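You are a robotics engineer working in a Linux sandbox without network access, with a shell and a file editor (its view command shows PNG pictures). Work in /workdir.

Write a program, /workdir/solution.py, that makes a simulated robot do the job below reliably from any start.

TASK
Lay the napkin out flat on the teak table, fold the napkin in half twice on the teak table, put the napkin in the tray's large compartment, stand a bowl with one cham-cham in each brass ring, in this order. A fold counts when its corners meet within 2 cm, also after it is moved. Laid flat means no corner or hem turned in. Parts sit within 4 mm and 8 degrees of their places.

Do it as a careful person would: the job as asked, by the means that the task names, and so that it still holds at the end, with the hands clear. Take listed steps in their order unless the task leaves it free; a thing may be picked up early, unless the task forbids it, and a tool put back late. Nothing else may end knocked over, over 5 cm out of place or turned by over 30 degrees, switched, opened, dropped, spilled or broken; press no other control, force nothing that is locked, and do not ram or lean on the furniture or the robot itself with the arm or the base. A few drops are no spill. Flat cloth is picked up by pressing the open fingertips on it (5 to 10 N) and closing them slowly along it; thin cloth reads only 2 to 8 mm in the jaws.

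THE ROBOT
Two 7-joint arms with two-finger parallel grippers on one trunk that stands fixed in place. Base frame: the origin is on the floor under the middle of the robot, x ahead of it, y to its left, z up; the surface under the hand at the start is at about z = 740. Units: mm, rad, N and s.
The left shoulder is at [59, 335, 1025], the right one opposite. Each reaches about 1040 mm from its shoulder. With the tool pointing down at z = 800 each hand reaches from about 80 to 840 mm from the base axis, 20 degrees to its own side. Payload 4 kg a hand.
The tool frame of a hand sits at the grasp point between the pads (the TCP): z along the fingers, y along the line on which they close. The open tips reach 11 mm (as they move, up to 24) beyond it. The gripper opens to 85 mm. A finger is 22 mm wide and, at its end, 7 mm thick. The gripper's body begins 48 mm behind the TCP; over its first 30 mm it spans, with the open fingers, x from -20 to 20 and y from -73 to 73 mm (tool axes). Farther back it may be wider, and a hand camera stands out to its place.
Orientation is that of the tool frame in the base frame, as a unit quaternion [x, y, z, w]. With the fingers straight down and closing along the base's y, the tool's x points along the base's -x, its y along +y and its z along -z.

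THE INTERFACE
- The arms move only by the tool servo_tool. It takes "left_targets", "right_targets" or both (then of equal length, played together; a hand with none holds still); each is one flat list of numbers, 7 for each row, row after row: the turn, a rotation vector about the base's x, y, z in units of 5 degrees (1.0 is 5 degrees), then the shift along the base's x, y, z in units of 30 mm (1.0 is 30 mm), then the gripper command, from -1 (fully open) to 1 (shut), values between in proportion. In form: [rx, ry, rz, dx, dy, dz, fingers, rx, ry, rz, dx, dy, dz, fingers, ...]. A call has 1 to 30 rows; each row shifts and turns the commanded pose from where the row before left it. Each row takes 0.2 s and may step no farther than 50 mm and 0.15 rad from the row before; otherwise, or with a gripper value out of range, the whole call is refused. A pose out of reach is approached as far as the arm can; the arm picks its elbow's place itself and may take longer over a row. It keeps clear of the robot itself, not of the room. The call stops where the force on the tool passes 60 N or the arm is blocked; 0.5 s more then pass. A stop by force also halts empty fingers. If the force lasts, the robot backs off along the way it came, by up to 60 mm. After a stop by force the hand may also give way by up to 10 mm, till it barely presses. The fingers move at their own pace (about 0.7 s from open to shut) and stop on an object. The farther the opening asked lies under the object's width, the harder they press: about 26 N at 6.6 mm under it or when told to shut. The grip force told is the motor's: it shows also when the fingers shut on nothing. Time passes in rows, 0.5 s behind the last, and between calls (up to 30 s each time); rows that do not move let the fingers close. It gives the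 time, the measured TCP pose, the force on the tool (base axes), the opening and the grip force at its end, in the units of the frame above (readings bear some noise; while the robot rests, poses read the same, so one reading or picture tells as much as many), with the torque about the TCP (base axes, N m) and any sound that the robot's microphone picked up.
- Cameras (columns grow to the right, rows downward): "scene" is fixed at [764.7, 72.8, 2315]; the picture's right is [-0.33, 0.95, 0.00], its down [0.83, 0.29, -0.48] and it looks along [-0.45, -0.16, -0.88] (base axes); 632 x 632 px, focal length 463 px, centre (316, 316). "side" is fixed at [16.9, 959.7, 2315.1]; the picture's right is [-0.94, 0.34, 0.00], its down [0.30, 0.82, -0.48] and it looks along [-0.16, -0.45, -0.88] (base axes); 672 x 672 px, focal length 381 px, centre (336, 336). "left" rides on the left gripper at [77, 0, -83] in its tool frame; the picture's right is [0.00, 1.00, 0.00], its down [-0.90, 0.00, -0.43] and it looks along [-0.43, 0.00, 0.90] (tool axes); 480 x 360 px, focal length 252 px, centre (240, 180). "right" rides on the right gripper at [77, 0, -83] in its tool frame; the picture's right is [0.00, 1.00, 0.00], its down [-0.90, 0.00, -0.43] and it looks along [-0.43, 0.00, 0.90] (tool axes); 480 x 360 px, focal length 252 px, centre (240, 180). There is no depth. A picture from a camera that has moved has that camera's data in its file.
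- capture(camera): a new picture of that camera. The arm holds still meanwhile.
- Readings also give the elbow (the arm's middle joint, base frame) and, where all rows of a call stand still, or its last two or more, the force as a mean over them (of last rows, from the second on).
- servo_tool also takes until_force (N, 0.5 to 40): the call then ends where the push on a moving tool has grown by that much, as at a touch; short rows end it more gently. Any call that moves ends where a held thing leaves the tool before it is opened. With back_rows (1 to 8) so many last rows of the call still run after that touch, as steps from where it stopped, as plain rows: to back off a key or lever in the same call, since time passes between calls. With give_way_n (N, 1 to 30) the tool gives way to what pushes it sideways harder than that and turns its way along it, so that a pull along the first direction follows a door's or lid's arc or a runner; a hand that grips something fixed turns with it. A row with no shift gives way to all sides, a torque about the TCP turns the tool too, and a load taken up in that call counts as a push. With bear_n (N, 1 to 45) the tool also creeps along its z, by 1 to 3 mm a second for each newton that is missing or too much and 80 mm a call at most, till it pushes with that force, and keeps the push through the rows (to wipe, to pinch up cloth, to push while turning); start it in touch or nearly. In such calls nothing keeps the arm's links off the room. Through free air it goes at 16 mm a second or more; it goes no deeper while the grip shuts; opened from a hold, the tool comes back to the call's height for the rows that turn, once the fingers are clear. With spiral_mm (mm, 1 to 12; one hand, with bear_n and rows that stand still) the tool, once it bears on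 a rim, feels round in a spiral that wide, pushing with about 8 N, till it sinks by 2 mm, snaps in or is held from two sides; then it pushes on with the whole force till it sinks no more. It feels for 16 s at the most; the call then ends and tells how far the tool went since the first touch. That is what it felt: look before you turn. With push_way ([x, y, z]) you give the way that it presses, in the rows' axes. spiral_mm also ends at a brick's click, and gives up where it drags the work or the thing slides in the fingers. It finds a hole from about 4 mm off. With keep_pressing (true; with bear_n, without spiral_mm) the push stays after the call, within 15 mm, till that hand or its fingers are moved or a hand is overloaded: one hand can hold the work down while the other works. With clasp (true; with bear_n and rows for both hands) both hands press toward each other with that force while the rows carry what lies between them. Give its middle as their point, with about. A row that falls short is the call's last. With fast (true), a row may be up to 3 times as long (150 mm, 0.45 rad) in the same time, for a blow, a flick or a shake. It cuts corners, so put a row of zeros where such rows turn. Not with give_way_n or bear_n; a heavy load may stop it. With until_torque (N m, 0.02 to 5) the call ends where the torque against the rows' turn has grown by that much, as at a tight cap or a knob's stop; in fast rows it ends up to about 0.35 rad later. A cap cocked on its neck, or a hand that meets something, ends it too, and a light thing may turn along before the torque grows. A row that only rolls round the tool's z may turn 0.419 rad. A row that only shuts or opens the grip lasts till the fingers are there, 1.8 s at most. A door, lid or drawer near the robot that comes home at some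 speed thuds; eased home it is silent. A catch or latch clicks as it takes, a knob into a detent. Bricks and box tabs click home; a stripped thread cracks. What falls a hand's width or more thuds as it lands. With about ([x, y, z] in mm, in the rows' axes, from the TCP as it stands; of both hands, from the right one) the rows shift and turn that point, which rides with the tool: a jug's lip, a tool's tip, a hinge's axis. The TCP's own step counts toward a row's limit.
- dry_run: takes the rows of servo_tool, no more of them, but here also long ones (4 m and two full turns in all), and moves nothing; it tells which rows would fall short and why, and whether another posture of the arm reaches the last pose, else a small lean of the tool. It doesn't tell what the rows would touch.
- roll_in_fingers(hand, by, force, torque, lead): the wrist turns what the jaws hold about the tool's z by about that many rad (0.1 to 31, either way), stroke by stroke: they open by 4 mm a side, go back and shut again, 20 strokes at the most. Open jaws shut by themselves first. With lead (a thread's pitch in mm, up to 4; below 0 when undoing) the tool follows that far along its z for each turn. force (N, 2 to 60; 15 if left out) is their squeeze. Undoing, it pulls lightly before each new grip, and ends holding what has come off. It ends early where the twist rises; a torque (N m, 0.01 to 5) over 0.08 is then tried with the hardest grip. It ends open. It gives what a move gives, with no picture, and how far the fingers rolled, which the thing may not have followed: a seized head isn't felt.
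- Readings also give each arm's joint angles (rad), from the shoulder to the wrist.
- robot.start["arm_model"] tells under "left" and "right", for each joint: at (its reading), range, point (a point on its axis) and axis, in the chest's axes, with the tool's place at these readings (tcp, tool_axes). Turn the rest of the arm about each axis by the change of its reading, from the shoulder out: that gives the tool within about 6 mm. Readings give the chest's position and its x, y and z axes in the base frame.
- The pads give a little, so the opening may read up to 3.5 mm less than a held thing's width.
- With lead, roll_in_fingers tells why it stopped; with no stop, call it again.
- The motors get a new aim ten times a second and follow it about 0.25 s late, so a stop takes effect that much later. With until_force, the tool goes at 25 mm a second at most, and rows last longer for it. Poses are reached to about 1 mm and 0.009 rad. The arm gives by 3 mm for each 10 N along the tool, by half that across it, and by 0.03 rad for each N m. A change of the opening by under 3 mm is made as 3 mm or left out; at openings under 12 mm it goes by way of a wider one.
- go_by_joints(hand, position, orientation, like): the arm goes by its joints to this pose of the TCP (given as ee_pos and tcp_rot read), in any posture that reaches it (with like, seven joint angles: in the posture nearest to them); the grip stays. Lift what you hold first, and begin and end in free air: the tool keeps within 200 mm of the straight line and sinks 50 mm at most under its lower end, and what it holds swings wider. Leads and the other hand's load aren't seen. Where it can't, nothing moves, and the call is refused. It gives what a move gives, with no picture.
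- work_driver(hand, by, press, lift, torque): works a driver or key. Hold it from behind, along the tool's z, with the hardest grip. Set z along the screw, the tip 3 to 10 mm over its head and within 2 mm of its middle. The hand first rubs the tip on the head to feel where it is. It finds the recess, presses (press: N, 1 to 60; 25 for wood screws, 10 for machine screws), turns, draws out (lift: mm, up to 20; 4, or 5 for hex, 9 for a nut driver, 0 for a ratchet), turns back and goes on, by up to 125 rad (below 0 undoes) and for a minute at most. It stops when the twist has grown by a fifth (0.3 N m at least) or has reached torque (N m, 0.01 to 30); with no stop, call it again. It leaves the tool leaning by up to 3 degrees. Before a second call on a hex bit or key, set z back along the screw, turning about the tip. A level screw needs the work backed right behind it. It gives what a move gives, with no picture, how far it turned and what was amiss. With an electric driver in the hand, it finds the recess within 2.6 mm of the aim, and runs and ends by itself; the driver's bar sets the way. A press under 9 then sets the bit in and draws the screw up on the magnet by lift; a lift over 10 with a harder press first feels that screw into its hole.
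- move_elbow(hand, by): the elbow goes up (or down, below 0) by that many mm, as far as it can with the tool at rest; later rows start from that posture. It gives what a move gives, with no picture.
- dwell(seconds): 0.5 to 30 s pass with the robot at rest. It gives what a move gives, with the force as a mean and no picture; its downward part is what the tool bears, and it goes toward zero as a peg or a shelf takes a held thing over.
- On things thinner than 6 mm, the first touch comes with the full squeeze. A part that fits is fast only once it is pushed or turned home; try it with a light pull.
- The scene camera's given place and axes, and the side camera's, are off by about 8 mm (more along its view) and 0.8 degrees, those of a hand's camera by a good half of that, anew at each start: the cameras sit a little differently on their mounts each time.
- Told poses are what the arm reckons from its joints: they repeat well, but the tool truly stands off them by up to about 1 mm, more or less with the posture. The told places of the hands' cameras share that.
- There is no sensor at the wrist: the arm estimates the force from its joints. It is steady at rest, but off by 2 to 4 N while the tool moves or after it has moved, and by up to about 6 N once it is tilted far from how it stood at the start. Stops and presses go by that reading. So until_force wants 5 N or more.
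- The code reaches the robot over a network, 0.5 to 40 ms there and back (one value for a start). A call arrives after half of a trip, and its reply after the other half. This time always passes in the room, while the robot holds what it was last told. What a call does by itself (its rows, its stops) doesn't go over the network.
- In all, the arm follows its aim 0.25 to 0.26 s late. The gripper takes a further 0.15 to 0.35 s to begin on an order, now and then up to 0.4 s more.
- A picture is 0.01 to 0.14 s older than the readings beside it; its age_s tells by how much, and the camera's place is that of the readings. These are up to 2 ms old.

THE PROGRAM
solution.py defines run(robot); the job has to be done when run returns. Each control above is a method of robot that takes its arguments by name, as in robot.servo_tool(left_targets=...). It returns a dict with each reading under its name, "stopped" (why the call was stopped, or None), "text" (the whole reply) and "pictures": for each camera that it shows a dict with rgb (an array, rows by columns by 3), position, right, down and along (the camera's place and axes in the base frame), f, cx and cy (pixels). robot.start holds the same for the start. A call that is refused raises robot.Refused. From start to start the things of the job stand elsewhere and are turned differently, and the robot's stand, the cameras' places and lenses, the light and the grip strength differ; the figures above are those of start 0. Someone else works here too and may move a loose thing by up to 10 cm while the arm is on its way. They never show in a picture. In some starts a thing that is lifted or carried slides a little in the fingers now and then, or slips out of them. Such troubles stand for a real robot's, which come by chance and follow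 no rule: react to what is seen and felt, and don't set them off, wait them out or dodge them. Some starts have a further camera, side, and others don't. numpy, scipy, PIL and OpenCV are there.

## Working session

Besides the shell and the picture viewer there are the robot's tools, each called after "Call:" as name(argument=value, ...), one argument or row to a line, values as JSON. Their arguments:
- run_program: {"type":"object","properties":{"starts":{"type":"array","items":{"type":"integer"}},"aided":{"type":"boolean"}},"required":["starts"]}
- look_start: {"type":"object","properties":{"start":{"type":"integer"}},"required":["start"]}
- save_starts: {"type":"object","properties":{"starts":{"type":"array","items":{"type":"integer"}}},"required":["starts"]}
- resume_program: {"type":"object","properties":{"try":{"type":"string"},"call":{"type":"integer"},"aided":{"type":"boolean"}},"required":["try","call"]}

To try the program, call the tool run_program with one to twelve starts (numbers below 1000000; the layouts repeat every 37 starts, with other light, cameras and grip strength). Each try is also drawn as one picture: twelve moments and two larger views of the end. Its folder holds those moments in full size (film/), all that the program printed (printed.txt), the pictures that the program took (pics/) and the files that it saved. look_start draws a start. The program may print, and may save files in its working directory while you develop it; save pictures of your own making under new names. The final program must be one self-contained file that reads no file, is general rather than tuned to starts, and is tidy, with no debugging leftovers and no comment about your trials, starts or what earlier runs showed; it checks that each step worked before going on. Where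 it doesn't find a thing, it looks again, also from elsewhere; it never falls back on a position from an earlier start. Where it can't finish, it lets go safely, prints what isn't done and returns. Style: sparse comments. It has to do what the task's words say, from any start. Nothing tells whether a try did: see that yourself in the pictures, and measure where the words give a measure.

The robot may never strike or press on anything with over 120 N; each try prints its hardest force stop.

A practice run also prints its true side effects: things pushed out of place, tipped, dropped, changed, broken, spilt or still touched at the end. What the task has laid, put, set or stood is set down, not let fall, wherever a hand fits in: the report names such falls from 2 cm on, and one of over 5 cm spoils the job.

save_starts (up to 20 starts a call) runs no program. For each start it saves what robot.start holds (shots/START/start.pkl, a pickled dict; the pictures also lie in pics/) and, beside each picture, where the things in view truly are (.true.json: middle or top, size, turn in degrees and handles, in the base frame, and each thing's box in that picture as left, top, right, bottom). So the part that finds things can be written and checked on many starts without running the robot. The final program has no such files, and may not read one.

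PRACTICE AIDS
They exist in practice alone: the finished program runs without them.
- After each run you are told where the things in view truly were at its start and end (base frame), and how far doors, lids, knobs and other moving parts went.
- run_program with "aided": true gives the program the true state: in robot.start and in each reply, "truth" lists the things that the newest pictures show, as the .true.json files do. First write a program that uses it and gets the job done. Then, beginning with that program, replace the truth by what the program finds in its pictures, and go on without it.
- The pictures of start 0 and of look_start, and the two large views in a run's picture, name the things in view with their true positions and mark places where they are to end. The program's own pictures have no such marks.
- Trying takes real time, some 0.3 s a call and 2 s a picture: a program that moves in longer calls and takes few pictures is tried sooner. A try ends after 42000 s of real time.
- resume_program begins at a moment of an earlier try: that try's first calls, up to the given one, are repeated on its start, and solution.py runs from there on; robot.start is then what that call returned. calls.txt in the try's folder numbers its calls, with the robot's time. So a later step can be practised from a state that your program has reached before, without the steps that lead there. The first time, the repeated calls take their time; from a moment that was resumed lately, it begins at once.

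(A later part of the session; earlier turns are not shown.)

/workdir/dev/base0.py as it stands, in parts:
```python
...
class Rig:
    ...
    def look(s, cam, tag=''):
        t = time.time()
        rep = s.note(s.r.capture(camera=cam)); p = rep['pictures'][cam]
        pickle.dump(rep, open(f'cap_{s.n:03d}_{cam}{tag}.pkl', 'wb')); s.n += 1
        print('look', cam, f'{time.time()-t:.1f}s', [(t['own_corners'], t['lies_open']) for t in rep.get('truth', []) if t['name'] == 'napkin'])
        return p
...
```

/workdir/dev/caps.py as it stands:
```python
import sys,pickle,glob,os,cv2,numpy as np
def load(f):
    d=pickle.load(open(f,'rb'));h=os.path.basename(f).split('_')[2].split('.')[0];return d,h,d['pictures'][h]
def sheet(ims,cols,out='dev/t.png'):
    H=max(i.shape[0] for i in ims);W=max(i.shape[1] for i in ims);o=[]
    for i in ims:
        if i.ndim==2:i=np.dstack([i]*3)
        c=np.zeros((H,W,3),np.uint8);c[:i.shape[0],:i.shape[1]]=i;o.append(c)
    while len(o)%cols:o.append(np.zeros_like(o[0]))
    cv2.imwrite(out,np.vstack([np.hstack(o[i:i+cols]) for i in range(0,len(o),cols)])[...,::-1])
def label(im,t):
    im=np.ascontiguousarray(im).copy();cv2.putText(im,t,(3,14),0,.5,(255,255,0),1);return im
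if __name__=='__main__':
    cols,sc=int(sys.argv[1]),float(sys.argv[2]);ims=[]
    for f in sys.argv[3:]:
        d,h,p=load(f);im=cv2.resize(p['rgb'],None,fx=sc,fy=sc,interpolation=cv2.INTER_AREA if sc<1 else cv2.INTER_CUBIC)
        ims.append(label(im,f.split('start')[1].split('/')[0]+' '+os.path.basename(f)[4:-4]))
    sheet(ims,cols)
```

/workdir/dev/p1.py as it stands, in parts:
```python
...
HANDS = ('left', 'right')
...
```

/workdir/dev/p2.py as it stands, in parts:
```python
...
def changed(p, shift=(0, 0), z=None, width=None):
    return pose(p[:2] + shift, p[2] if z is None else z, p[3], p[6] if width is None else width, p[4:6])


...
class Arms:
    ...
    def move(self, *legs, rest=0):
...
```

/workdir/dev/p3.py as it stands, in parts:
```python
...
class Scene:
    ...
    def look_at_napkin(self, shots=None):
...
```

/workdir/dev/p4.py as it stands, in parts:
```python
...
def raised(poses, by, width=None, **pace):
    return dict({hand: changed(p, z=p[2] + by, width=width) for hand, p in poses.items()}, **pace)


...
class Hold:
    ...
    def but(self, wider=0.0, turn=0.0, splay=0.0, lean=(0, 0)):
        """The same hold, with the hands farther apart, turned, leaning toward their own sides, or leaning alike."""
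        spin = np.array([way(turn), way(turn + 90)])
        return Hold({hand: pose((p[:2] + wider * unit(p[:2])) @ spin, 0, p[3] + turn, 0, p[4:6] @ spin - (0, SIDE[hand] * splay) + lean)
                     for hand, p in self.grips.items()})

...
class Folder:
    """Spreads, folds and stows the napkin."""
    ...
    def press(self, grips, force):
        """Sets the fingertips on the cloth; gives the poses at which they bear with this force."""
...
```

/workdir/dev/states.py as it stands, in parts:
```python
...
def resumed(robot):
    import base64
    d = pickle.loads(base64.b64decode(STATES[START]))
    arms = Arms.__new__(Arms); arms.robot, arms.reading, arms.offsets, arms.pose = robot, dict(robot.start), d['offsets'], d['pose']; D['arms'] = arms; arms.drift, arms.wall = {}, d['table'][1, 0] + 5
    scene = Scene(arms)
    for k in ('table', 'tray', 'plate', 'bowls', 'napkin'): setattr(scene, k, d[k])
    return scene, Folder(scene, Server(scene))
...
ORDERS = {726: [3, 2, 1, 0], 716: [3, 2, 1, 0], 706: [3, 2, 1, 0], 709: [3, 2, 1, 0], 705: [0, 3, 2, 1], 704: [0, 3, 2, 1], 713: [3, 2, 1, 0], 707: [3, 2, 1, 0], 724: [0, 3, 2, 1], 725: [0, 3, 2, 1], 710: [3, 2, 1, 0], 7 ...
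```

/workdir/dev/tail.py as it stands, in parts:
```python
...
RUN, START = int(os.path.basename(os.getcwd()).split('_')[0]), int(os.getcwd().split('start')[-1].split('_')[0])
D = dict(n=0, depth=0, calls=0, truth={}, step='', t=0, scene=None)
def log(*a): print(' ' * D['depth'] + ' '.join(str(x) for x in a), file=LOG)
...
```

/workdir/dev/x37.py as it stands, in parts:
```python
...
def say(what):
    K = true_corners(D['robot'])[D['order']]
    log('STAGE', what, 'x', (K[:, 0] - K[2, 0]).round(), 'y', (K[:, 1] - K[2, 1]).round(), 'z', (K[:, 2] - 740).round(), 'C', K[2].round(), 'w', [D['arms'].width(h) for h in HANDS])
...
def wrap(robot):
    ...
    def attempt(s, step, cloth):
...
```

```bash
cd /workdir; for d in runs/089_*; do echo "== $(basename $d)"; grep -hE 'STAGE (aim|placed)|RESULT (second|align|smooth|stow)' $d/log.txt | cut -c1-170 | sed 's/^ *//'; done; ls sim; cat dev/x36.py | head -60
```

```text
== 089_start740
STAGE aim [ 2.4 -2.2] 2.6 x [-143. -129.    0.   -2.] y [-12.   2.   0. -13.] z [26. 54.  1.  1.] C [685. -44. 741.] w [2.8, 2.8]
STAGE placed x [-120.  -90.    0.   -2.] y [-13.   2.   0. -12.] z [9. 8. 1. 1.] C [692. -48. 741.] w [2.8, 2.8]
RESULT second short [9. 2.] rect [166. 170.] max 56 u [  6.  -1.   1. -11.] v [-22. -19.  19.  14.] z [39. 25.  1.  1.] head 112
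RESULT align short [ 2. 35.] rect [154. 173.] max 52 u [ 3. -3.  3. -9.] v [-19. -23.  23.  20.] z [31. 21.  1.  1.] head 168
RESULT smooth short [ 3. 25.] rect [157. 173.] max 47 u [  7.  -1.   1. -11.] v [ -9. -19.  19.  17.] z [31. 28.  1.  1.] head 157
RESULT smooth short [3. 0.] rect [162. 170.] max 17 u [ 7. -3.  3. -9.] v [ 7. -4.  4.  1.] z [ 5. 11.  1.  1.] head 155
RESULT stow short [1. 0.] rect [169. 171.] max 21 u [10. -6.  6. -6.] v [ 7. -6.  6.  3.] z [1. 5. 1. 1.] head 155
RESULT stow short [3. 6.] rect [159. 175.] max 21 u [13. -6.  6. -5.] v [ 0. -7.  7.  6.] z [ 5. 10.  5.  5.] head 179
== 089_start742
STAGE aim [-15.5 -18.9] 3.0 x [-144. -132.    0.   -8.] y [-11.   9.   0.  -1.] z [49. 55.  1.  4.] C [ 635. -148.  741.] w [2.2, 3.3]
STAGE placed x [-112. -100.    0.   -9.] y [-32. -11.   0.   0.] z [5. 8. 1. 4.] C [ 630. -146.  741.] w [2.2, 3.3]
RESULT second short [33.  0.] rect [157. 166.] max 38 u [-31.  -4.   4.   3.] v [ 7. -0.  0. -9.] z [6. 7. 1. 3.] head 118
RESULT align short [34.  0.] rect [154. 171.] max 39 u [-31.  -4.   4.   4.] v [ 7.  0. -0. -9.] z [6. 7. 1. 3.] head 180
RESULT stow short [17.  1.] rect [152. 170.] max 28 u [-24.  -3.   3.   2.] v [ 4.  0. -0. -6.] z [ 9. 10.  6.  6.] head 179
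== 089_start743
STAGE aim [ 0.7 -5.8] -1.3 x [-130. -131.    0.    9.] y [-22.  -8.   0.  -6.] z [43. 44.  1.  1.] C [617.  14. 741.] w [3.1, 3.6]
STAGE placed x [-94. -93.   0.   9.] y [-19.  -6.   0.  -6.] z [4. 4. 1. 1.] C [624.   9. 741.] w [3.1, 3.6]
RESULT second short [ 0. 44.] rect [148. 167.] max 75 u [-28. -33.  33.  42.] v [17.  4. -4.  3.] z [4. 4. 1. 1.] head 47
RESULT align short [ 0. 37.] rect [149. 164.] max 72 u [-27. -32.  32.  40.] v [15.  3. -3.  3.] z [5. 4. 1. 1.] head 178
RESULT smooth short [12. 28.] rect [149. 168.] max 69 u [-23. -30.  30.  38.] v [16.  6. -6. -2.] z [5. 4. 1. 1.] head 169
RESULT smooth short [12. 28.] rect [148. 169.] max 69 u [-23. -30.  30.  38.] v [16.  6. -6. -2.] z [5. 4. 1. 1.] head 160
RESULT stow short [14. 29.] rect [147. 170.] max 69 u [-23. -30.  30.  38.] v [16.  6. -6. -2.] z [4. 4. 1. 1.] head 159
RESULT stow short [19. 27.] rect [149. 170.] max 67 u [-24. -30.  30.  37.] v [14.  5. -5. -3.] z [5. 5. 1. 1.] head 160
RESULT stow short [18. 28.] rect [150. 170.] max 67 u [-23. -30.  30.  37.] v [13.  5. -5. -2.] z [5. 5. 1. 1.] head 160
== 089_start744
STAGE aim [ 7.2 -0. ] 1.7 x [-145. -138.    0.    4.] y [-29.  -8.   0.  -1.] z [38. 45.  3.  1.] C [634. -35. 743.] w [10.9, 3.2]
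STAGE placed x [-100.  -90.    0.    4.] y [-27.  -6.   0.  -1.] z [4. 4. 3. 1.] C [634. -35. 743.] w [10.9, 3.2]
RESULT second short [0. 0.] rect [158. 162.] max 100 u [-36.   2.  -2.  -2.] v [-91.   1.  -1.   2.] z [11.  1.  1.  1.] head 108
RESULT align short [0. 0.] rect [158. 165.] max 105 u [-36.   2.  -2.  -2.] v [-96.   1.  -1.   2.] z [17.  1.  1.  1.] head 178
RESULT stow short [0. 0.] rect [156. 163.] max 108 u [-38.   2.  -2.  -2.] v [-99.   1.  -1.   2.] z [13.  1.  1.  1.] head 179
RESULT stow short [0. 0.] rect [156. 163.] max 109 u [-39.   2.  -2.  -3.] v [-100.    1.   -1.    2.] z [13.  1.  1.  1.] head 180
RESULT stow short [2. 0.] rect [166. 170.] max 131 u [-32.   2.  -2.  -1.] v [-125.    1.   -1.    1.] z [16.  6.  6.  5.] head -170
== 089_start746
STAGE aim [ 7.6 -1.7] -0.5 x [-128. -129.    0.    9.] y [-6. -3.  0. -2.] z [54. 54.  1.  1.] C [ 678. -148.  741.] w [3.5, 3.1]
STAGE placed x [-69. -70.   0.   9.] y [-10.  -7.   0.  -1.] z [11. 10.  1.  1.] C [ 675. -145.  741.] w [3.5, 3.1]
RESULT second short [2. 0.] rect [164. 166.] max 122 u [-48.  -1.   1.  -1.] v [-103.   10.  -10.    0.] z [4. 1. 1. 1.] head 106
RESULT align short [0. 0.] rect [164. 165.] max 118 u [-42.  -1.   1.  -0.] v [-101.    9.   -9.    1.] z [4. 1. 1. 1.] head 178
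RESULT stow short [ 7. 18.] rect [165. 167.] max 25 u [-0. -1.  1. -1.] v [-19.   6.  -6.   3.] z [8. 5. 5. 5.] head 177
RESULT smooth short [ 6. 19.] rect [164. 166.] max 23 u [-1. -0.  0. -1.] v [-17.   6.  -6.   3.] z [7. 5. 5. 5.] head 174
RESULT smooth short [ 9. 14.] rect [165. 166.] max 18 u [-1. -0.  0. -1.] v [-12.   6.  -6.   3.] z [7. 5. 5. 5.] head 167
== 089_start747
STAGE aim [-23.1 -21.4] 3.9 x [-171. -120.    0.    6.] y [-47.  16.   0.   0.] z [ 6. 54.  2.  1.] C [616.  -9. 742.] w [3.3, 3.3]
STAGE placed x [-154.  -98.    0.    6.] y [-59.  -7.   0.   2.] z [10.  8.  2.  1.] C [612.  -8. 742.] w [3.3, 3.3]
RESULT second short [23. 26.] rect [161. 163.] max 46 u [-21.   2.  -2.  -1.] v [-7. -5.  5. 11.] z [38. 20.  2.  1.] head 105
RESULT align short [15. 21.] rect [163. 171.] max 33 u [-3.  3. -3. -3.] v [-19.  -3.   3.   9.] z [19. 18.  2.  1.] head -179
RESULT smooth short [17. 30.] rect [167. 170.] max 26 u [ 0.  4. -4. -3.] v [-18.  -0.   0.   6.] z [ 9. 12.  2.  1.] head 167
RESULT smooth short [18. 28.] rect [164. 170.] max 13 u [ 1.  3. -3. -2.] v [-4.  0. -0.  5.] z [9. 6. 2. 1.] head 152
RESULT stow short [5. 0.] rect [168. 173.] max 33 u [-10.   4.  -4.  -3.] v [29.  0. -0.  3.] z [ 5. 11.  6.  5.] head -179
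== 089_start750
STAGE aim [13.2 -1.6] 1.2 x [-144. -134.    0.  -10.] y [-25.  -8.   0.  -4.] z [28. 56.  5.  1.] C [626. -25. 745.] w [2.9, 2.9]
STAGE placed x [-105.  -82.    0.  -10.] y [-27.  -7.   0.  -5.] z [15.  9.  3.  1.] C [631. -27. 743.] w [2.9, 2.9]
RESULT second short [0. 0.] rect [153. 165.] max 85 u [-11.   2.  -2.  -4.] v [-57. -27.  27.  16.] z [5. 7. 1. 1.] head 126
RESULT align short [14. 23.] rect [146. 169.] max 85 u [-12.   2.  -2.  -4.] v [-57. -27.  27.  16.] z [5. 7. 1. 1.] head 179
RESULT smooth short [14. 24.] rect [160. 165.] max 89 u [-11.   1.  -1.  -2.] v [-84.   3.  -3. -14.] z [ 5. 24.  1.  1.] head 177
RESULT smooth short [14. 25.] rect [161. 165.] max 88 u [-10.   0.  -0.  -2.] v [-83.   2.  -2. -14.] z [ 5. 23.  1.  1.] head 176
RESULT stow short [ 8. 30.] rect [155. 166.] max 89 u [-7.  1. -1. -6.] v [-88.   0.  -0.  -7.] z [ 9. 18.  5.  5.] head 176
RESULT smooth short [12. 24.] rect [155. 166.] max 86 u [-9.  1. -1. -5.] v [-85.   0.  -0.  -8.] z [ 9. 18.  5.  5.] head 168
RESULT smooth short [12. 19.] rect [153. 167.] max 80 u [-5. -1.  1. -1.] v [-73.   3.  -3.  -2.] z [ 9. 33.  5.  4.] head 163
== 089_start753
STAGE aim [0.2 2.4] -6.0 x [-129. -121.    0.   11.] y [-28.  -6.   0.  -6.] z [43. 55.  1.  1.] C [720. 315. 741.] w [3.1, 3.1]
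STAGE placed x [-86. -69.   0.  11.] y [-26.  -2.   0.  -5.] z [7. 9. 1. 1.] C [721. 312. 741.] w [3.1, 3.1]
RESULT second short [0. 0.] rect [159. 177.] max 70 u [-24.   5.  -5. -11.] v [-58.   5.  -5.   5.] z [22. 18.  1.  1.] head 87
RESULT align short [12.  0.] rect [167. 168.] max 67 u [-18.   5.  -5. -11.] v [-56.   6.  -6.   4.] z [12. 20.  1.  1.] head 179
RESULT stow short [0. 0.] rect [167. 185.] max 89 u [-15.   4.  -4. -11.] v [-72.  15. -15.  -6.] z [16. 12.  5.  5.] head -180
== 089_start761
== 089_start762
STAGE aim [ 0.3 -0.9] -1.8 x [-130. -154.    0.    7.] y [  5. -42.   0.  -9.] z [41. 32.  1.  2.] C [ 784. -149.  741.] w [2.5, 2.9]
STAGE placed x [ -87. -114.    0.    7.] y [ -1. -49.   0. -10.] z [ 2. 10.  1.  2.] C [ 784. -147.  741.] w [2.5, 2.9]
RESULT second short [0. 4.] rect [157. 171.] max 85 u [ 22. -18.  18.   7.] v [-28. -38.  38.  44.] z [4. 6. 1. 2.] head 109
RESULT align short [0. 4.] rect [154. 171.] max 84 u [ 21. -18.  18.   7.] v [-35. -36.  36.  43.] z [ 4. 14.  1.  2.] head 179
RESULT stow short [0. 5.] rect [158. 179.] max 97 u [ 23. -18.  18.  10.] v [-53. -36.  36.  44.] z [ 7. 16.  5.  6.] head 161
== 089_start763
== 089_start770
a.py
b.py
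bad.pkl
c.py
e.py
go.sh
jobs1
jobs2
l.py
last.pkl
lasts1.pkl
lasts2.pkl
m.py
out1
out2
s.py
sec.py
strip.pkl
strip1.pkl
v.py
vv.py
w.py
W2 = 76
def fold_second(self, cloth):
    arms = self.arms
    near_right, far_right, far_left, near_left = cloth.quadrangle()
    along = unit(far_left - near_left)
    insets = {'left': (-20 * left_of(along), (W2 / 2 + 2) * along), 'right': (24 * left_of(along), (W2 / 2 + 2) * along)}
    grips = {hand: self.grip(hand, corner + sum(insets[hand]), heading(along) + 270 * SIDE[hand], W2, 4 * unit(insets[hand][0]))
             for hand, corner in zip(HANDS, (near_left, near_right))}
    self.hover(grips)
    grips = {hand: self.inset(hand, grip, *insets[hand]) for hand, grip in grips.items()}
    say('before', ())
    hold, reach = Hold(grips), NAPKIN + 3 - 2 * (W2 + 2)
    end = hold.centre + (W2 / 2 + reach) * along
    arc = [hold.at(end - left * reach * along, height * reach, step=step) for left, height, step in (
        (0.91, 0.22, 14), (0.74, 0.38, 14), (0.5, 0.46, 14), (0.28, 0.39, 14), (0.11, 0.24, 14), (0.03, 0.12, 10), (0, 8 / reach, 8))]
    self.pinch(grips, dict.fromkeys(HANDS, along))
    self.crease, self.scene.napkin = left_of(along), cloth.centre + NAPKIN / 4 * along
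    arms.move(*arc, rest=1)
    say('placed', HANDS)
    hold = hold.but(lean=5 * along)
    at = lambda ahead, height, width, step: hold.at(end + ahead * along, height, width, step)
    arms.move(dict(at(4, 13, 24, 8), rows=2), {}, {}, at(4, 15, 24, 8), rest=1)
    say('open', HANDS)
    arms.move(at(W2 + 10, 15, 24, 8), at(W2 + 10, 60, 24, 20), at(-35, 60, 0, 30), rest=1)
    say('toppled', HANDS)
    arms.move(at(-35, 6, 0, 14), {}, at(W2 + 12, 5, 0, 8), at(W2 + 18, 50, 0, 25), rest=1)
    say('peeled', HANDS)
Folder.fold_second = fold_second
traced(Folder, 'fold_second')
```

```bash
cd /workdir; for d in runs/079_* runs/08[0-4]_* runs/085_start70[456] runs/085_start725 runs/086_* runs/087_* runs/088_*; do echo "== $(basename $d)"; grep -hE 'STAGE|RESULT (second|align|smooth|stow|strip)' $d/log.txt | cut -c1-150 | sed 's/^ *//' | head -9; done; diff <(sed -n '/def fold_second/,/def smooth/p' dev/p4_085.py) /dev/null | cut -c3-; cat dev/x34.py | head -50
```

```text
== 079_start697
RESULT strip meet [312, 12, 314, 11, 323, 304] x [562. 547. 541. 554.] y [-226.   86.   96. -218.] z [1. 3. 2. 1.] w [85.3, 85.3]
== 080_start697
RESULT strip meet [312, 12, 314, 11, 323, 304] x [562. 547. 541. 554.] y [-226.   86.   96. -218.] z [1. 3. 2. 1.] w [85.3, 85.3]
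== 081_start697
RESULT strip meet [312, 12, 314, 11, 323, 304] x [562. 547. 541. 554.] y [-226.   86.   96. -218.] z [1. 3. 2. 1.] w [85.3, 85.3]
== 082_start697
RESULT strip meet [312, 12, 314, 11, 323, 304] x [562. 547. 541. 554.] y [-226.   86.   96. -218.] z [1. 3. 2. 1.] w [85.3, 85.3]
== 083_start697
RESULT stowed meet [134, 23, 142, 11, 149, 128] x [530. 642. 644. 530.] y [-212. -284. -307. -223.] z [ 1. 11.  9.  1.] w [85.3, 85.3]
== 084_start697
RESULT strip near top-bottom [-6. 15.  0.] far [-7.  6.  1.] len 314 315 rect [154. 331.] skew 1
RESULT second short 35 rect [163. 167.] max 37 u [-19.   1.  -1.  -8.] v [-28.   2.  -2.   4.] z [3. 9. 1. 1.] head 104
RESULT align short 33 rect [157. 164.] max 34 u [-11.   2.  -2.  -8.] v [-28.   2.  -2.   5.] z [ 7. 10.  1.  1.] head 175
RESULT smooth short 12 rect [158. 165.] max 14 u [-11.   1.  -1.  -8.] v [-3.  2. -2.  5.] z [7. 8. 1. 1.] head 173
RESULT smooth short 13 rect [157. 166.] max 12 u [-10.   1.  -1.  -7.] v [ 2.  2. -2.  5.] z [6. 7. 1. 1.] head 162
RESULT smooth short 9 rect [156. 166.] max 10 u [-7.  1. -1. -8.] v [ 2.  3. -3.  5.] z [5. 6. 1. 1.] head 159
RESULT stow short 28 rect [155. 170.] max 28 u [-9. -1.  1. -3.] v [-23.   3.  -3.   3.] z [ 8. 15.  5.  5.] head 177
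RESULT smooth short 18 rect [158. 170.] max 15 u [-11.  -1.   1.  -3.] v [-8.  3. -3.  1.] z [11. 14.  5.  5.] head 177
RESULT smooth short 16 rect [157. 171.] max 16 u [-13.  -1.   1.  -3.] v [-1.  3. -3.  1.] z [12. 13.  5.  5.] head 173
== 085_start704
RESULT strip near top-bottom [7. 3. 1.] far [ 6. 12.  0.] len 313 315 rect [161. 325.] skew -4
RESULT second short 10 rect [163. 166.] max 17 u [ -2.  -2.   2. -11.] v [-4.  0. -0. -6.] z [15. 14.  1.  1.] head 92
RESULT align short 11 rect [165. 168.] max 17 u [  0.  -1.   1. -11.] v [-5.  0. -0. -5.] z [14. 13.  1.  1.] head 179
RESULT smooth short 8 rect [165. 166.] max 16 u [ -1.  -1.   1. -11.] v [-2.  1. -1. -6.] z [13. 11.  1.  1.] head 179
RESULT smooth short 9 rect [165. 165.] max 15 u [ -2.  -1.   1. -11.] v [-1.  1. -1. -6.] z [12. 10.  1.  1.] head 178
RESULT stow short 28 rect [162. 167.] max 32 u [  9.  -2.   2. -10.] v [-25.  -2.   2.   0.] z [13. 20.  5.  5.] head -173
RESULT smooth short 21 rect [162. 166.] max 24 u [  8.  -2.   2. -10.] v [-14.  -1.   1.  -0.] z [14. 20.  5.  5.] head -174
RESULT smooth short 20 rect [161. 167.] max 24 u [  7.  -2.   2. -10.] v [-14.  -2.   2.  -1.] z [14. 20.  5.  5.] head -174
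RESULT smooth short 17 rect [161. 168.] max 23 u [  6.  -1.   1. -10.] v [-13.  -1.   1.  -1.] z [15. 19.  5.  5.] head -176
== 085_start705
RESULT strip near top-bottom [11. 14.  0.] far [6. 3. 7.] len 309 315 rect [160. 324.] skew 3
RESULT second short 26 rect [162. 170.] max 42 u [-11. -14.  14.  11.] v [ 21. -10.  10.   2.] z [31. 17.  3.  1.] head 97
RESULT align short 23 rect [164. 166.] max 39 u [ -9. -14.  14.  11.] v [ 21. -10.  10.   1.] z [29. 16.  1.  1.] head 179
RESULT smooth short 22 rect [167. 167.] max 42 u [-10. -14.  14.  11.] v [25. -8.  8. -1.] z [26. 14.  1.  1.] head 174
RESULT smooth short 25 rect [168. 172.] max 45 u [ -9. -16.  16.  13.] v [31. -3.  3. -5.] z [16. 10.  1.  1.] head 165
RESULT smooth short 11 rect [168. 174.] max 50 u [ -9. -16.  16.  12.] v [37. -2.  2. -7.] z [12.  9.  1.  1.] head 159
RESULT smooth short 10 rect [170. 175.] max 53 u [-11. -16.  16.  11.] v [40. -2.  2. -7.] z [9. 8. 1. 1.] head 153
RESULT stow short 22 rect [161. 168.] max 36 u [ -8. -15.  15.  12.] v [23. -7.  7.  1.] z [24. 13.  5.  5.] head -178
RESULT smooth short 26 rect [164. 168.] max 37 u [ -8. -16.  16.  13.] v [24. -6.  6.  0.] z [23. 13.  5.  5.] head 177
== 085_start706
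RESULT strip near top-bottom [ 1. 18.  0.] far [-4.  1.  0.] len 308 314 rect [161. 327.] skew 1
RESULT second short 18 rect [165. 169.] max 41 u [-4.  1. -1. -3.] v [-31.   9.  -9.  -5.] z [22. 19.  1.  1.] head 92
RESULT align short 19 rect [166. 171.] max 38 u [-4.  1. -1. -3.] v [-26.  10. -10.  -7.] z [18. 13.  1.  1.] head 178
RESULT smooth short 10 rect [165. 173.] max 29 u [-7.  1. -1. -2.] v [  7.  15. -15. -11.] z [16.  1.  1.  1.] head 174
RESULT smooth short 9 rect [165. 173.] max 30 u [-6.  1. -1. -2.] v [ 10.  15. -15. -12.] z [12.  1.  1.  1.] head 172
RESULT smooth short 10 rect [165. 173.] max 30 u [-7.  0. -0. -2.] v [ 10.  15. -15. -11.] z [12.  1.  1.  1.] head 167
RESULT stow short 23 rect [166. 184.] max 32 u [-4.  0. -0.  0.] v [ -9.  14. -14. -12.] z [17. 19.  6.  5.] head 165
== 085_start725
RESULT strip near top-bottom [24.  9.  1.] far [ 23. -20.  -9.] len 312 314 rect [164. 336.] skew 3
== 086_start703
STAGE before x [-301. -312.    0.   14.] y [-7. -3.  0. -4.] z [1. 2. 3. 1.] C [682. -54. 743.] w [36.9, 37.2]
STAGE first pinch x [-287. -270.    0.   14.] y [-8. -3.  0. -4.] z [11.  6.  3.  1.] C [682. -54. 743.] w [2.4, 37.2]
STAGE tent x [-293. -292.    0.   14.] y [-5. -1.  0. -4.] z [1. 3. 3. 1.] C [682. -54. 743.] w [38.4, 37.2]
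STAGE shift [15.5  0.2]
STAGE placed x [-133.  -29.    0.   14.] y [-96.   3.   0.  -4.] z [26. 14.  3.  1.] C [680. -57. 743.] w [2.1, 2.4]
STAGE open x [-133.  -15.    0.   14.] y [-98.   6.   0.  -4.] z [24. 14.  2.  1.] C [680. -56. 742.] w [24.0, 24.3]
STAGE toppled x [-133.   -6.    0.   14.] y [-100.    4.    0.   -4.] z [22. 16.  2.  1.] C [680. -56. 742.] w [0.0, 0.0]
STAGE peeled x [-95.   0.   0.  14.] y [-122.    4.    0.   -2.] z [15. 13.  2.  1.] C [684. -51. 742.] w [0.0, 0.0]
RESULT second short 0 rect [163. 166.] max 163 u [-104.    2.   -2.   -7.] v [-116.    0.   -0.   13.] z [15. 13.  2.  1.] head 101
== 087_start703
STAGE before x [-301. -312.    0.   14.] y [-7. -3.  0. -4.] z [1. 2. 3. 1.] C [682. -54. 743.] w [84.9, 85.2]
STAGE near W76 7N x [-223. -221.    0.   14.] y [-26. -17.   0.  -3.] z [24. 30.  3.  1.] C [670. -43. 743.] w [2.7, 85.2]
STAGE far W38 20N x [-210. -223.    0.   19.] y [-12.   6.   0.  10.] z [ 1.  1. 47.  1.] C [643. -51. 787.] w [2.1, 85.2]
STAGE mid W60 7N x [-181. -218.    0.   21.] y [-27.   3.   0.   2.] z [1. 1. 7. 1.] C [628. -30. 747.] w [2.7, 85.2]
== 088_start703
STAGE before x [-301. -312.    0.   14.] y [-7. -3.  0. -4.] z [1. 2. 3. 1.] C [682. -54. 743.] w [75.3, 75.9]
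STAGE placed x [-63. -63.   0.  15.] y [-22. -10.   0.  -2.] z [23.  9.  2.  1.] C [667. -44. 742.] w [3.3, 3.3]
STAGE open x [-66. -65.   0.  15.] y [-26. -13.   0.  -3.] z [14.  4.  3.  1.] C [668. -44. 743.] w [24.0, 24.0]
STAGE toppled x [-6. 18.  0. 15.] y [-19.  -1.   0.  -3.] z [13.  1.  2.  1.] C [668. -44. 742.] w [0.0, 0.0]
STAGE peeled x [30. 29.  0. 15.] y [-15.   5.   0.  -3.] z [2. 1. 1. 1.] C [668. -43. 741.] w [0.0, 0.0]
RESULT second short 22 rect [166. 168.] max 34 u [-19.   1.  -1.  -6.] v [ 13.  15. -15.  -0.] z [2. 1. 1. 1.] head 97
RESULT align short 12 rect [167. 172.] max 29 u [-14.   0.  -0.  -6.] v [  9.  15. -15.  -0.] z [4. 1. 2. 1.] head 177
STAGE stow held x [15.  2.  0.  7.] y [18. 29.  0. 13.] z [3. 1. 1. 1.] C [511. -70. 741.] w [83.1, 2.1]
STAGE stow end x [13. -1.  0.  3.] y [13. 19.  0. 12.] z [10.  5.  6.  5.] C [ 496. -315.  746.] w [83.1, 2.1]
22d0
    def fold_second(self, cloth):
        """Takes the near end by both layers, turns it over onto the far end, and strokes the pinches open."""
        near_right, far_right, far_left, near_left = cloth.quadrangle()
        along = unit(far_left - near_left)
        overhang = np.clip(cloth.margin(far_left - 30 * left_of(along), -along) - cloth.margin(near_left - 30 * left_of(along), along), 0, 12)
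        insets = {'left': (-24 * left_of(along), (20.5 + overhang) * along), 'right': (26 * left_of(along), 20.5 * along)}
        grips = {hand: self.grip(hand, corner + sum(insets[hand]), heading(along) + 270 * SIDE[hand], 38, 9 * unit(insets[hand][0]))
                 for hand, corner in zip(HANDS, (near_left, near_right))}
        self.hover(grips)
        grips = {hand: self.inset(hand, grip, *insets[hand]) for hand, grip in grips.items()}
        hold, reach = Hold(grips), NAPKIN + 3 - 2 * PLEAT
        end = hold.centre + (19 + reach) * along
        arc = [hold.at(end - left * reach * along, height, step=step) for left, height, step in (
            (0.91, 50, 18), (0.74, 86, 18), (0.5, 104, 18), (0.28, 88, 18), (0.11, 52, 18), (0.03, 22, 12), (0, 8, 8))]
        hold = hold.but(lean=10 * along)
        stroke = [hold.at(end + ahead * along, height, 30, step) for ahead, height, step in ((12, 7, 8), (20, 4.5, 5), (64, 4.5, 6), (72, 50, 25))]
        self.pinch(grips, dict.fromkeys(HANDS, along))
        self.crease, self.scene.napkin = left_of(along), cloth.centre + NAPKIN / 4 * along
        self.arms.move(*arc)
        self.arms.move(dict(stroke[0], rows=2), {}, {}, *stroke[1:])

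    def smooth(self, cloth):
def say(what, hands=('left',)):
    K = true_corners(D['robot'])[D['order']]
    log('STAGE', what, 'x', (K[:, 0] - K[2, 0]).round(), 'y', (K[:, 1] - K[2, 1]).round(), 'z', (K[:, 2] - 740).round(), 'C', K[2].round(), 'w', [D['arms'].width(h) for h in HANDS])
    for h in hands: D['arms'].look(h)
def fold_second(self, cloth):
    arms = self.arms
    near_right, far_right, far_left, near_left = cloth.quadrangle()
    along = unit(far_left - near_left)
    insets = {'left': (-24 * left_of(along), 20.5 * along), 'right': (26 * left_of(along), 20.5 * along)}
    grips = {hand: self.grip(hand, corner + sum(insets[hand]), heading(along) + 270 * SIDE[hand], 38, 9 * unit(insets[hand][0]))
             for hand, corner in zip(HANDS, (near_left, near_right))}
    self.hover(grips)
    grips = {hand: self.inset(hand, grip, *insets[hand]) for hand, grip in grips.items()}
    say('before', ())
    p = self.press({'left': grips['left']}, PRESS)['left']
    arms.move({'left': changed(p, 19 * along, width=0), 'rows': 6}, rest=2)
    arms.move({'left': changed(p, 24 * along, z=p[2] + 9, width=0), 'step': 6}, rest=1)
    say('first pinch')
    arms.move({'left': changed(p, 24 * along, z=p[2] + 9, width=24), 'rows': 2}, {}, {}, {'left': changed(p, 24 * along, z=p[2] + 45, width=24)})
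    self.hover(grips)
    say('tent', ())
    plan = self.below('left', grips['left'])
    shift = plan.edge(grips['left'][:2] - 14 * along, along) + 20.5 * along - grips['left'][:2]
    log('STAGE shift', shift)
    grips['left'] = changed(grips['left'], shift)
    hold, reach = Hold(grips), NAPKIN + 3 - 2 * PLEAT - shift @ along / 2
    end = hold.centre + (19 + reach) * along
    arc = [hold.at(end - left * reach * along, height, step=step) for left, height, step in (
        (0.91, 50, 18), (0.74, 86, 18), (0.5, 104, 18), (0.28, 88, 18), (0.11, 52, 18), (0.03, 22, 12), (0, 8, 8))]
    self.pinch(grips, dict.fromkeys(HANDS, along))
    self.crease, self.scene.napkin = left_of(along), cloth.centre + NAPKIN / 4 * along
    arms.move(*arc, rest=1)
    say('placed', HANDS)
    hold = hold.but(lean=5 * along)
    at = lambda ahead, height, width, step: hold.at(end + ahead * along, height, width, step)
    arms.move(dict(at(4, 13, 24, 8), rows=2), {}, {}, at(4, 15, 24, 8), rest=1)
    say('open', HANDS)
    arms.move(at(50, 15, 24, 8), at(50, 50, 24, 20), at(-35, 50, 0, 30), rest=1)
    say('toppled', HANDS)
    arms.move(at(-35, 6, 0, 14), {}, at(50, 5, 0, 8), at(56, 50, 0, 25), rest=1)
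    say('peeled', HANDS)
Folder.fold_second = fold_second
def stow(self, cloth, off=-8):
    arms = self.arms
    corners = cloth.square(self.crease)[0]
    crease = unit(corners[1] - corners[0])
    across = HANDED * left_of(crease)
    inner, width, lean = 20, 32, 0
    spot, end = corners[:2].mean(0) + off * crease + (inner - width / 2) * across, self.compartment + (off * HANDED, -76)
    hand = 'right'
```

```bash
cd /workdir; cat dev/f4.py; cat dev/z.py; ls runs/089_start742 | tr '\n' ' '; python3 dev/f4.py 3 420 fold_first 'runs/089_start74[02347]' 180
```

```text
import sys,glob,pickle,cv2,numpy as np,re
sys.path.insert(0,'/workdir/dev')
from caps import sheet,label
# f4.py cols size regex glob [half]: first look after that step in each run
cols,size,what=int(sys.argv[1]),int(sys.argv[2]),sys.argv[3];ims=[];h=int(sys.argv[5]) if len(sys.argv)>5 else 120
for r in sorted(glob.glob(sys.argv[4])):
    for f in sorted(glob.glob(r+'/cloth_*.pkl')):
        d=pickle.load(open(f,'rb'))
        if not re.search(what,d['after']): continue
        im=d['rgb'].astype('f');im=np.ascontiguousarray((255*np.clip(im/np.percentile(im,99),0,1)**.9).astype('u1'))
        lo,hi=d['outline'].min(0),d['outline'].max(0);c=(lo+hi)/2-d['origin'];k=size/(2*h)
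        im=cv2.warpAffine(im,np.array([[k,0,size/2-k*c[1]],[0,k,size/2-k*c[0]]]),(size,size),flags=cv2.INTER_CUBIC)
        px=lambda p:tuple(int(round(v)) for v in ((np.array(p[:2])-d['origin']-c)*k+size/2)[::-1])
        if d['truth']:
            for i,p in enumerate(d['truth'][0]['own_corners']): cv2.circle(im,px(p),3,[(255,0,0),(0,200,0),(0,0,255),(255,0,255)][i],-1)
        ims.append(label(im,f.split('start')[1][:3]));break
sheet(ims,cols)
import sys,os,cv2,numpy as np
sys.path.insert(0,'/workdir/dev')
from caps import *
# z.py cols scale x0 y0 x1 y1 caps...: brightened crops
cols,sc=int(sys.argv[1]),float(sys.argv[2]);x0,y0,x1,y1=map(int,sys.argv[3:7]);ims=[]
for f in sys.argv[7:]:
    d,h,p=load(f);im=p['rgb'][y0:y1,x0:x1].astype('f');im=(255*np.clip(im/np.percentile(im,99.5),0,1)**.65).astype('u1')
    ims.append(label(cv2.resize(im,None,fx=sc,fy=sc,interpolation=cv2.INTER_CUBIC),f.split('runs/')[1][:3]+' '+f.split('start')[1][:3]+' '+os.path.basename(f)[4:-5]))
sheet(ims,cols)
calls.txt cap_000_left_survey.pkl cap_001_right_survey.pkl cap_002_left_survey.pkl cap_003_right_survey.pkl cap_004_left_look_at_napkin.pkl cap_005_right_look_at_napkin.pkl cap_006_left_look_at_napkin.pkl cap_007_right_look_at_napkin.pkl cap_008_left_look_at_napkin.pkl cap_009_right_look_at_napkin.pkl cap_010_left_look_at_napkin.pkl cap_011_right_look_at_napkin.pkl cap_012_left_centred.pkl cap_013_right_centred.pkl cap_014_left_look_at_napkin.pkl cap_015_right_look_at_napkin.pkl cap_016_left_inset.pkl cap_017_right_inset.pkl cap_018_left_fold_second.pkl cap_019_right_fold_second.pkl cap_020_left_look_at_napkin.pkl cap_021_right_look_at_napkin.pkl cap_022_left_look_at_napkin.pkl cap_023_right_look_at_napkin.pkl cap_024_right_inset.pkl cap_025_right_stow.pkl cap_026_left_look_at_napkin.pkl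 cap_027_right_look_at_napkin.pkl cloth_01.pkl cloth_02.pkl cloth_03.pkl cloth_04.pkl cloth_05.pkl cloth_06.pkl cloth_07.pkl cloth_08.pkl cloth_09.pkl film film.png log.txt pics printed.txt solution.py state_117_stow.pkl state_15_spread.pkl state_32_spread.pkl state_50_spread.pkl state_70_fold_first.pkl state_85_fold_second.pkl 
```

View /workdir/dev/t.png

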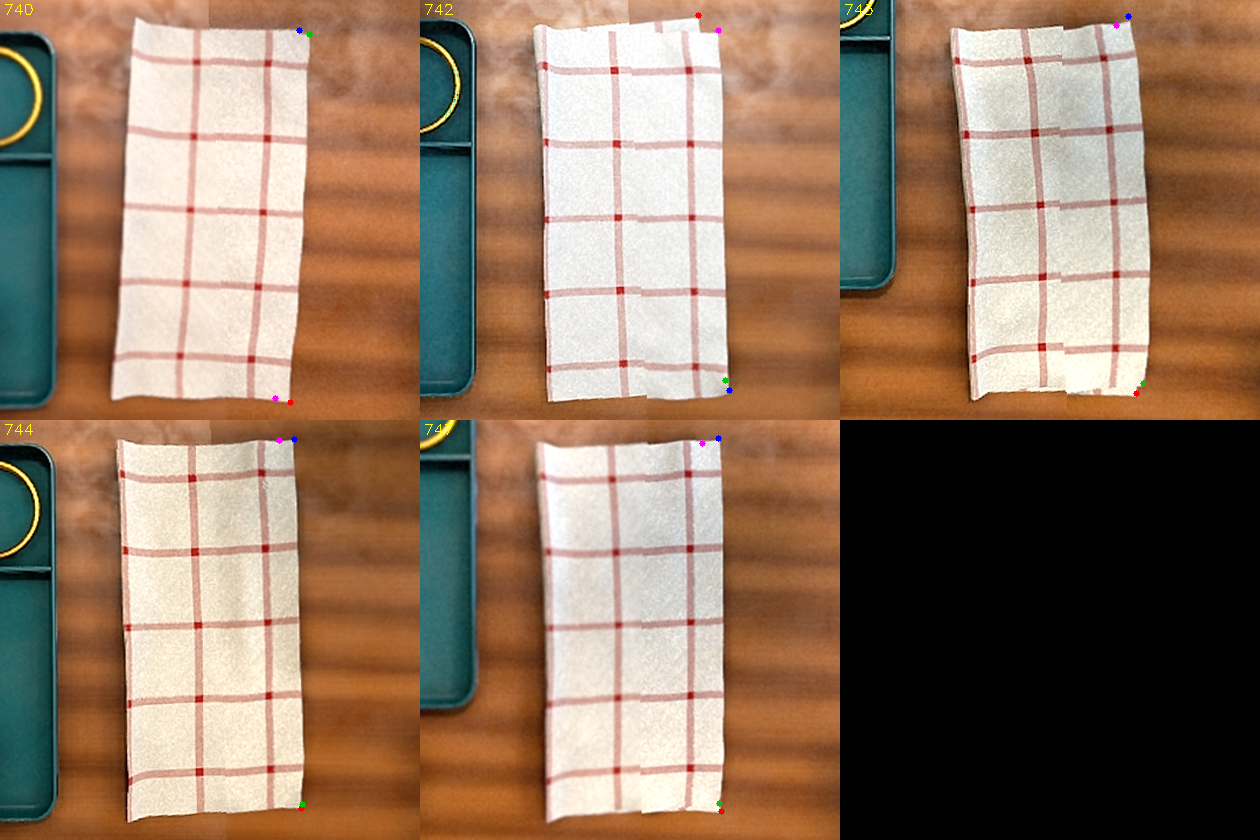

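```bash
cd /workdir; cat dev/x32.py; cat dev/emb.py; cat dev/mk.sh; head -c 600 dev/states.py; echo; tail -3 dev/states.py | cut -c1-400; ls runs/089_*/state_*fold_second*
```

```text
def true_corners(robot):
    rep = robot.r.capture(camera='scene'); D['calls'] += 1
    t = [t for t in rep.get('truth', []) if t['name'] == 'napkin']
    return np.array(t[0]['own_corners'], float) if t else np.full((4, 3), 0.0)
def told(K, what, u):
    K = K[D['order']]; m = K[1:3, :2].mean(0)
    log('RESULT', what, 'max', max(meet(K)), 'u', ((K[:, :2] - m) @ u).round(), 'v', ((K[:, :2] - m) @ left_of(u) * HANDED).round(), 'z', (K[:, 2] - 740).round(), 'head', round(heading(u)))
traced(Folder, 'align', 'inset')
LIMIT, SERVE = 420, False
def wrap(robot):
    last = lambda: np.array(D['truth']['napkin'][0]['own_corners'], float)
    _p = Folder.pinch
    def pinch(s, grips, *a, **k):
        _p(s, grips, *a, **k)
        if D['step'] == 'fold_second':
            K = true_corners(robot)[D['order']]; log('RESULT held', [s.arms.width(h) for h in HANDS], 'z', (K[:2, 2] - s.arms.pose['left'][2]).round(), 'x', (K[:2, 0] - s.arms.pose['left'][0]).round())
            for h in HANDS: s.arms.look(h)
        if D['step'] == 'stow': log('RESULT held', [s.arms.width(h) for h in grips]); s.arms.look(*grips)
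    Folder.pinch = pinch
    _a = Folder.attempt
    def attempt(s, step, cloth):
        name = step.__name__
        if D['t'] > LIMIT and name == 'open_up': raise Trouble('enough')
        if name == 'fold_first': D['order'] = [int(np.argmin(np.linalg.norm(last()[:, :2] - cloth.quadrangle()[i], axis=1))) for i in (0, 3, 2, 1)]; log('ORDER', D['order'])
        cloth = _a(s, step, cloth)
        if name == 'fold_first':
            K = last()[D['order']]; log('RESULT strip near top-bottom', K[1] - K[0], 'far', K[2] - K[3], 'len', round(norm(K[1] - K[2])), round(norm(K[0] - K[3])), 'rect', np.sort(cv2.minAreaRect(cloth.outline.astype('f'))[1]).round(), 'skew', round(cloth.skew()))
        if name in ('fold_second', 'align', 'smooth', 'stow'):
            told(last(), '%s short %.0f rect %s' % (name[-6:], cloth.shortfall(s.crease), np.sort(cv2.minAreaRect(cloth.outline.astype('f'))[1]).round()), cloth.square(s.crease)[1])
        return cloth
    Folder.attempt = attempt
    _fs = Folder.fold_and_stow
    def fs(s):
        if D['t'] > LIMIT or D.get('once'): raise Trouble('enough')
        D['once'] = ONCE
        _fs(s)
    Folder.fold_and_stow = fs
    if not SERVE: Server.serve = lambda s: None
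ONCE = True
def trial(robot):
    if START % 2: Folder.SCOOP = (22, 34, 0, False)
    wrap(robot); _run(robot)
# usage: emb.py state.pkl... -> dev/states.py  (states as literals, keyed by (start, call))
import sys,pickle,base64,re
out={}
for f in sys.argv[1:]:
    s=int(f.split('start')[1].split('/')[0]);out[s]=base64.b64encode(open(f,'rb').read()).decode()
open('/workdir/dev/states.py','w').write('STATES = '+repr(out)+'''
def resumed(robot):
    import base64
    d = pickle.loads(base64.b64decode(STATES[START]))
    arms = Arms.__new__(Arms); arms.robot, arms.reading, arms.offsets, arms.pose = robot, dict(robot.start), d['offsets'], d['pose']; D['arms'] = arms; arms.drift, arms.wall = {}, d['table'][1, 0] + 5
    scene = Scene(arms)
    for k in ('table', 'tray', 'plate', 'bowls', 'napkin'): setattr(scene, k, d[k])
    return scene, Folder(scene, Server(scene))
def side_pose(hand, at, direction, distance=300, lean=60):
    d = way(direction); p = pose((0, 0), 0, nearest([direction + 180 + k * 360 for k in (-1, 0, 1)], 180 * SIDE[hand]), OPEN, lean * d)
    tcp, turn = tool_frame(p)
    p[:3] = at - turn.apply(CAMERA_AT + distance * np.array([-0.174, 0, 0.985])) - tcp
    return p
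''')
#!/bin/bash
cd /workdir; cat dev/p1.py dev/p2.py dev/p3.py dev/p4.py dev/tail.py "$@" > solution.py; python3 -m py_compile solution.py && wc -l solution.py
STATES = {703: 'gASVTAMAAAAAAAB9lCiMB29mZnNldHOUfZQojARsZWZ0lIwWbnVtcHkuX2NvcmUubXVsdGlhcnJheZSMDF9yZWNvbnN0cnVjdJSTlIwFbnVtcHmUjAduZGFycmF5lJOUSwCFlEMBYpSHlFKUKEsBSwOFlGgHjAVkdHlwZZSTlIwCZjiUiYiHlFKUKEsDjAE8lE5OTkr/////Sv////9LAHSUYolDGPHBM+tmuAfApHbyp6DoBkDeoahc/wsBQJR0lGJoBIwGc2NhbGFylJOUaBNDCP+yZ94D9IK/lIaUUpSGlIwFcmlnaHSUaAZoCUsAhZRoC4eUUpQoSwFLA4WUaBOJQxjVaB+tgI8PQDywCYau7eM/FEYE6yboFECUdJRiaBloE0MIZKT7Ooj7aT+UhpRSlIaUdYwEcG9zZZR9lChoA2gGaAlLAIWUaAuHlFKUKEsBSweFlGgTiUM4AAAAAADAgEBIrtUKl4VFQHEZL7iLbo5AAAAAAACAVkAAAAAAAADQvAAAAAAAACTAAAAAAABAVUCUdJRiaB5oBmgJSwCFlGgLh5RSlChLAUsHhZRoE4lDOAAA
    p[:3] = at - turn.apply(CAMERA_AT + distance * np.array([-0.174, 0, 0.985])) - tcp
    return p
ORDERS = {726: [3, 2, 1, 0], 716: [3, 2, 1, 0], 706: [3, 2, 1, 0], 709: [3, 2, 1, 0], 705: [0, 3, 2, 1], 704: [0, 3, 2, 1], 713: [3, 2, 1, 0], 707: [3, 2, 1, 0], 724: [0, 3, 2, 1], 725: [0, 3, 2, 1], 710: [3, 2, 1, 0], 703: [3, 2, 1, 0]}
runs/089_start740/state_110_fold_second.pkl
runs/089_start742/state_85_fold_second.pkl
runs/089_start743/state_55_fold_second.pkl
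runs/089_start744/state_76_fold_second.pkl
runs/089_start746/state_50_fold_second.pkl
runs/089_start747/state_66_fold_second.pkl
runs/089_start750/state_59_fold_second.pkl
runs/089_start753/state_50_fold_second.pkl
runs/089_start762/state_75_fold_second.pkl
```

```bash
cd /workdir; cat >> dev/emb.py <<'E'
orders={}
for f in sys.argv[1:]:
    m=re.search(r'ORDER (\[.*\])',open(f.rsplit('/',1)[0]+'/log.txt').read())
    if m: orders[int(f.split('start')[1].split('/')[0])]=eval(m[1])
open('/workdir/dev/states.py','a').write('ORDERS = %r\n'%orders)
E
python3 dev/emb.py runs/085_*/state_*fold_second.pkl runs/089_*/state_*fold_second.pkl; tail -1 dev/states.py
cat > dev/x38.py <<'E'
def peek(s, what):
    say(what)
    for h in HANDS: s.arms.look(h)
def ploughing(hold, start, along, clearance, widths):
    legs = []
    for width in widths:
        tilt = np.degrees(np.arcsin(clearance / (width + 7)))
        leg = hold.but(lean=tilt * along).at(start + width / 2 * along, 0, width)
        legs.append(leg)
    return legs
def sweep_open(self, hold, end, along):
    arms = self.arms
    hold = hold.but(lean=-5 * along)
    def at(ahead, height, width, step=8):
        return hold.at(end + ahead * along, height, width, step)
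    say('placed')
    arms.move(dict(at(4, 13, 24), rows=2), {}, {}, at(4, 15, 24), {}, at(22, 20, 24), at(40, 35, 24), at(40, 60, 24, 20))
    for back, clearance in ((-22, 10), (-8, 7), (0, 5)):
        legs = ploughing(hold, end + back * along, along, clearance, np.linspace(20, 85, 10))
        first = {h: legs[0][h] for h in HANDS}
        arms.move(raised(first, 55), rest=1)
        peek(self, 'before %d' % clearance)
        pressed = self.press({h: changed(p, z=p[2] + 2) for h, p in first.items()}, 5)
        legs = [{h: changed(leg[h], z=leg[h][2] + pressed[h][2] - first[h][2]) for h in HANDS} for leg in legs]
        log('STAGE depth', [round(pressed[h][2] - first[h][2], 1) for h in HANDS])
        arms.move(*legs, rest=2)
        last = {h: legs[-1][h] for h in HANDS}
        arms.move(raised(last, 55, step=20))
    peek(self, 'after')
Folder.sweep_open = sweep_open
def trial(robot):
    D['order'] = ORDERS[START]
    scene, folder = resumed(robot)
    keep = Folder.sweep_open
    wrap(robot); Folder.sweep_open = keep
    cloth = scene.look_at_napkin()
    cloth = folder.attempt(folder.fold_second, cloth)
E
dev/mk.sh dev/states.py dev/x37.py dev/x38.py
```

```text
ORDERS = {703: [3, 2, 1, 0], 704: [0, 3, 2, 1], 705: [0, 3, 2, 1], 706: [3, 2, 1, 0], 707: [3, 2, 1, 0], 709: [3, 2, 1, 0], 710: [3, 2, 1, 0], 713: [3, 2, 1, 0], 716: [3, 2, 1, 0], 726: [3, 2, 1, 0], 740: [2, 1, 0, 3], 742: [0, 3, 2, 1], 743: [3, 2, 1, 0], 744: [3, 2, 1, 0], 746: [3, 2, 1, 0], 747: [3, 2, 1, 0], 750: [0, 3, 2, 1], 753: [3, 2, 1, 0], 762: [0, 3, 2, 1]}
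1669 solution.py
```

Call:
resume_program(
  try="089_start743",
  call=55,
  aided=true,
)

```text
start 743: the program ran to its end; ended at 158 s after 49 calls; force stops 0; side effects: none; picture: runs/090_start743/film.png
truly, at the start (base frame, mm): napkin middle [395.0, 90.0, 767.0], its own corners [[482.0, 33.0, 741.0], [439.0, 132.0, 742.0], [392.0, 205.0, 741.0], [290.0, 13.0, 741.0]], 26% lying open; teak table top [483.0, 8.0, 740.0], turned 90.0 degrees; tray's large compartment top [434.0, -300.0, 744.0], turned 90.0 degrees; steel katori bowl middle [268.0, 447.0, 754.0], turned 66.0 degrees; coconut cham-cham middle [456.0, 315.0, 755.0], turned -176.0 degrees; steel katori bowl middle [279.0, 324.0, 754.0], turned 40.0 degrees; coconut cham-cham middle [460.0, 260.0, 755.0], turned -176.0 degrees; sweets plate middle [458.0, 287.0, 748.0], turned 94.0 degrees; teal tray middle [383.0, -300.0, 749.0], turned -90.0 degrees; chrome bezel middle [515.0, 572.0, 743.0], turned -90.0 degrees; large brass crown middle [405.0, 605.0, 747.0], turned -90.0 degrees; stove knob middle [605.0, 575.0, 751.0], turned -55.0 degrees
truly, at the end (base frame, mm): napkin middle [571.0, -68.0, 744.0], its own corners [[628.0, 13.0, 741.0], [619.0, 18.0, 741.0], [648.0, 11.0, 741.0], [615.0, -20.0, 772.0]], 27% lying open; teak table top [483.0, 8.0, 740.0], turned 90.0 degrees; tray's large compartment top [434.0, -300.0, 744.0], turned 90.0 degrees; steel katori bowl middle [268.0, 447.0, 754.0], turned 66.0 degrees; coconut cham-cham middle [456.0, 315.0, 755.0], turned -176.0 degrees; steel katori bowl middle [279.0, 324.0, 754.0], turned 40.0 degrees; coconut cham-cham middle [460.0, 260.0, 755.0], turned -176.0 degrees; teal tray middle [383.0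, -300.0, 749.0], turned -90.0 degrees; sweets plate middle [458.0, 287.0, 748.0], turned 94.0 degrees
```

```bash
cd /workdir; d=runs/090_start743; grep -hE 'STAGE|RESULT|TROUB' $d/log.txt | cut -c1-170; python3 dev/z.py 4 1.0 80 20 400 300 $(ls $d/cap_*left_fold_second.pkl | tail -4) $(ls $d/cap_*right_fold_second.pkl | tail -4)
```

```text
 STAGE aim [ 4.4 -4.9] -0.3 x [-133. -133.    0.    9.] y [-25. -12.   0.  -6.] z [42. 43.  1.  1.] C [620.  14. 741.] w [2.3, 3.1]
 STAGE placed x [-85. -86.   0.  10.] y [-33. -19.   0.  -5.] z [4. 4. 1. 1.] C [619.  19. 741.] w [2.3, 3.1]
 STAGE before 10 x [-60. -63.   0.   9.] y [-31. -16.   0.  -5.] z [16. 20.  1.  1.] C [620.  19. 741.] w [19.5, 20.3]
 STAGE depth [np.float64(-0.4), np.float64(-1.0)]
 STAGE before 7 x [-34.   5.   0.   9.] y [-33.  -6.   0.  -5.] z [30. 11.  1.  1.] C [618.  18. 741.] w [20.3, 19.5]
 STAGE depth [np.float64(-1.1), np.float64(-0.8)]
 STAGE before 5 x [-21.  27.   0.   9.] y [-36.  -8.   0.  -5.] z [35.  1.  1.  1.] C [617.  19. 741.] w [20.0, 20.0]
 STAGE depth [np.float64(-0.5), np.float64(-0.9)]
 STAGE after x [-4. 29.  0.  9.] y [-38.  -7.   0.  -5.] z [32.  1.  1.  1.] C [619.  18. 741.] w [85.3, 85.3]
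RESULT second short [0. 0.] rect [165. 174.] max 55 u [-32.  -5.   5.  -1.] v [-22.  14. -14.  -6.] z [32.  1.  1.  1.] head 96
```

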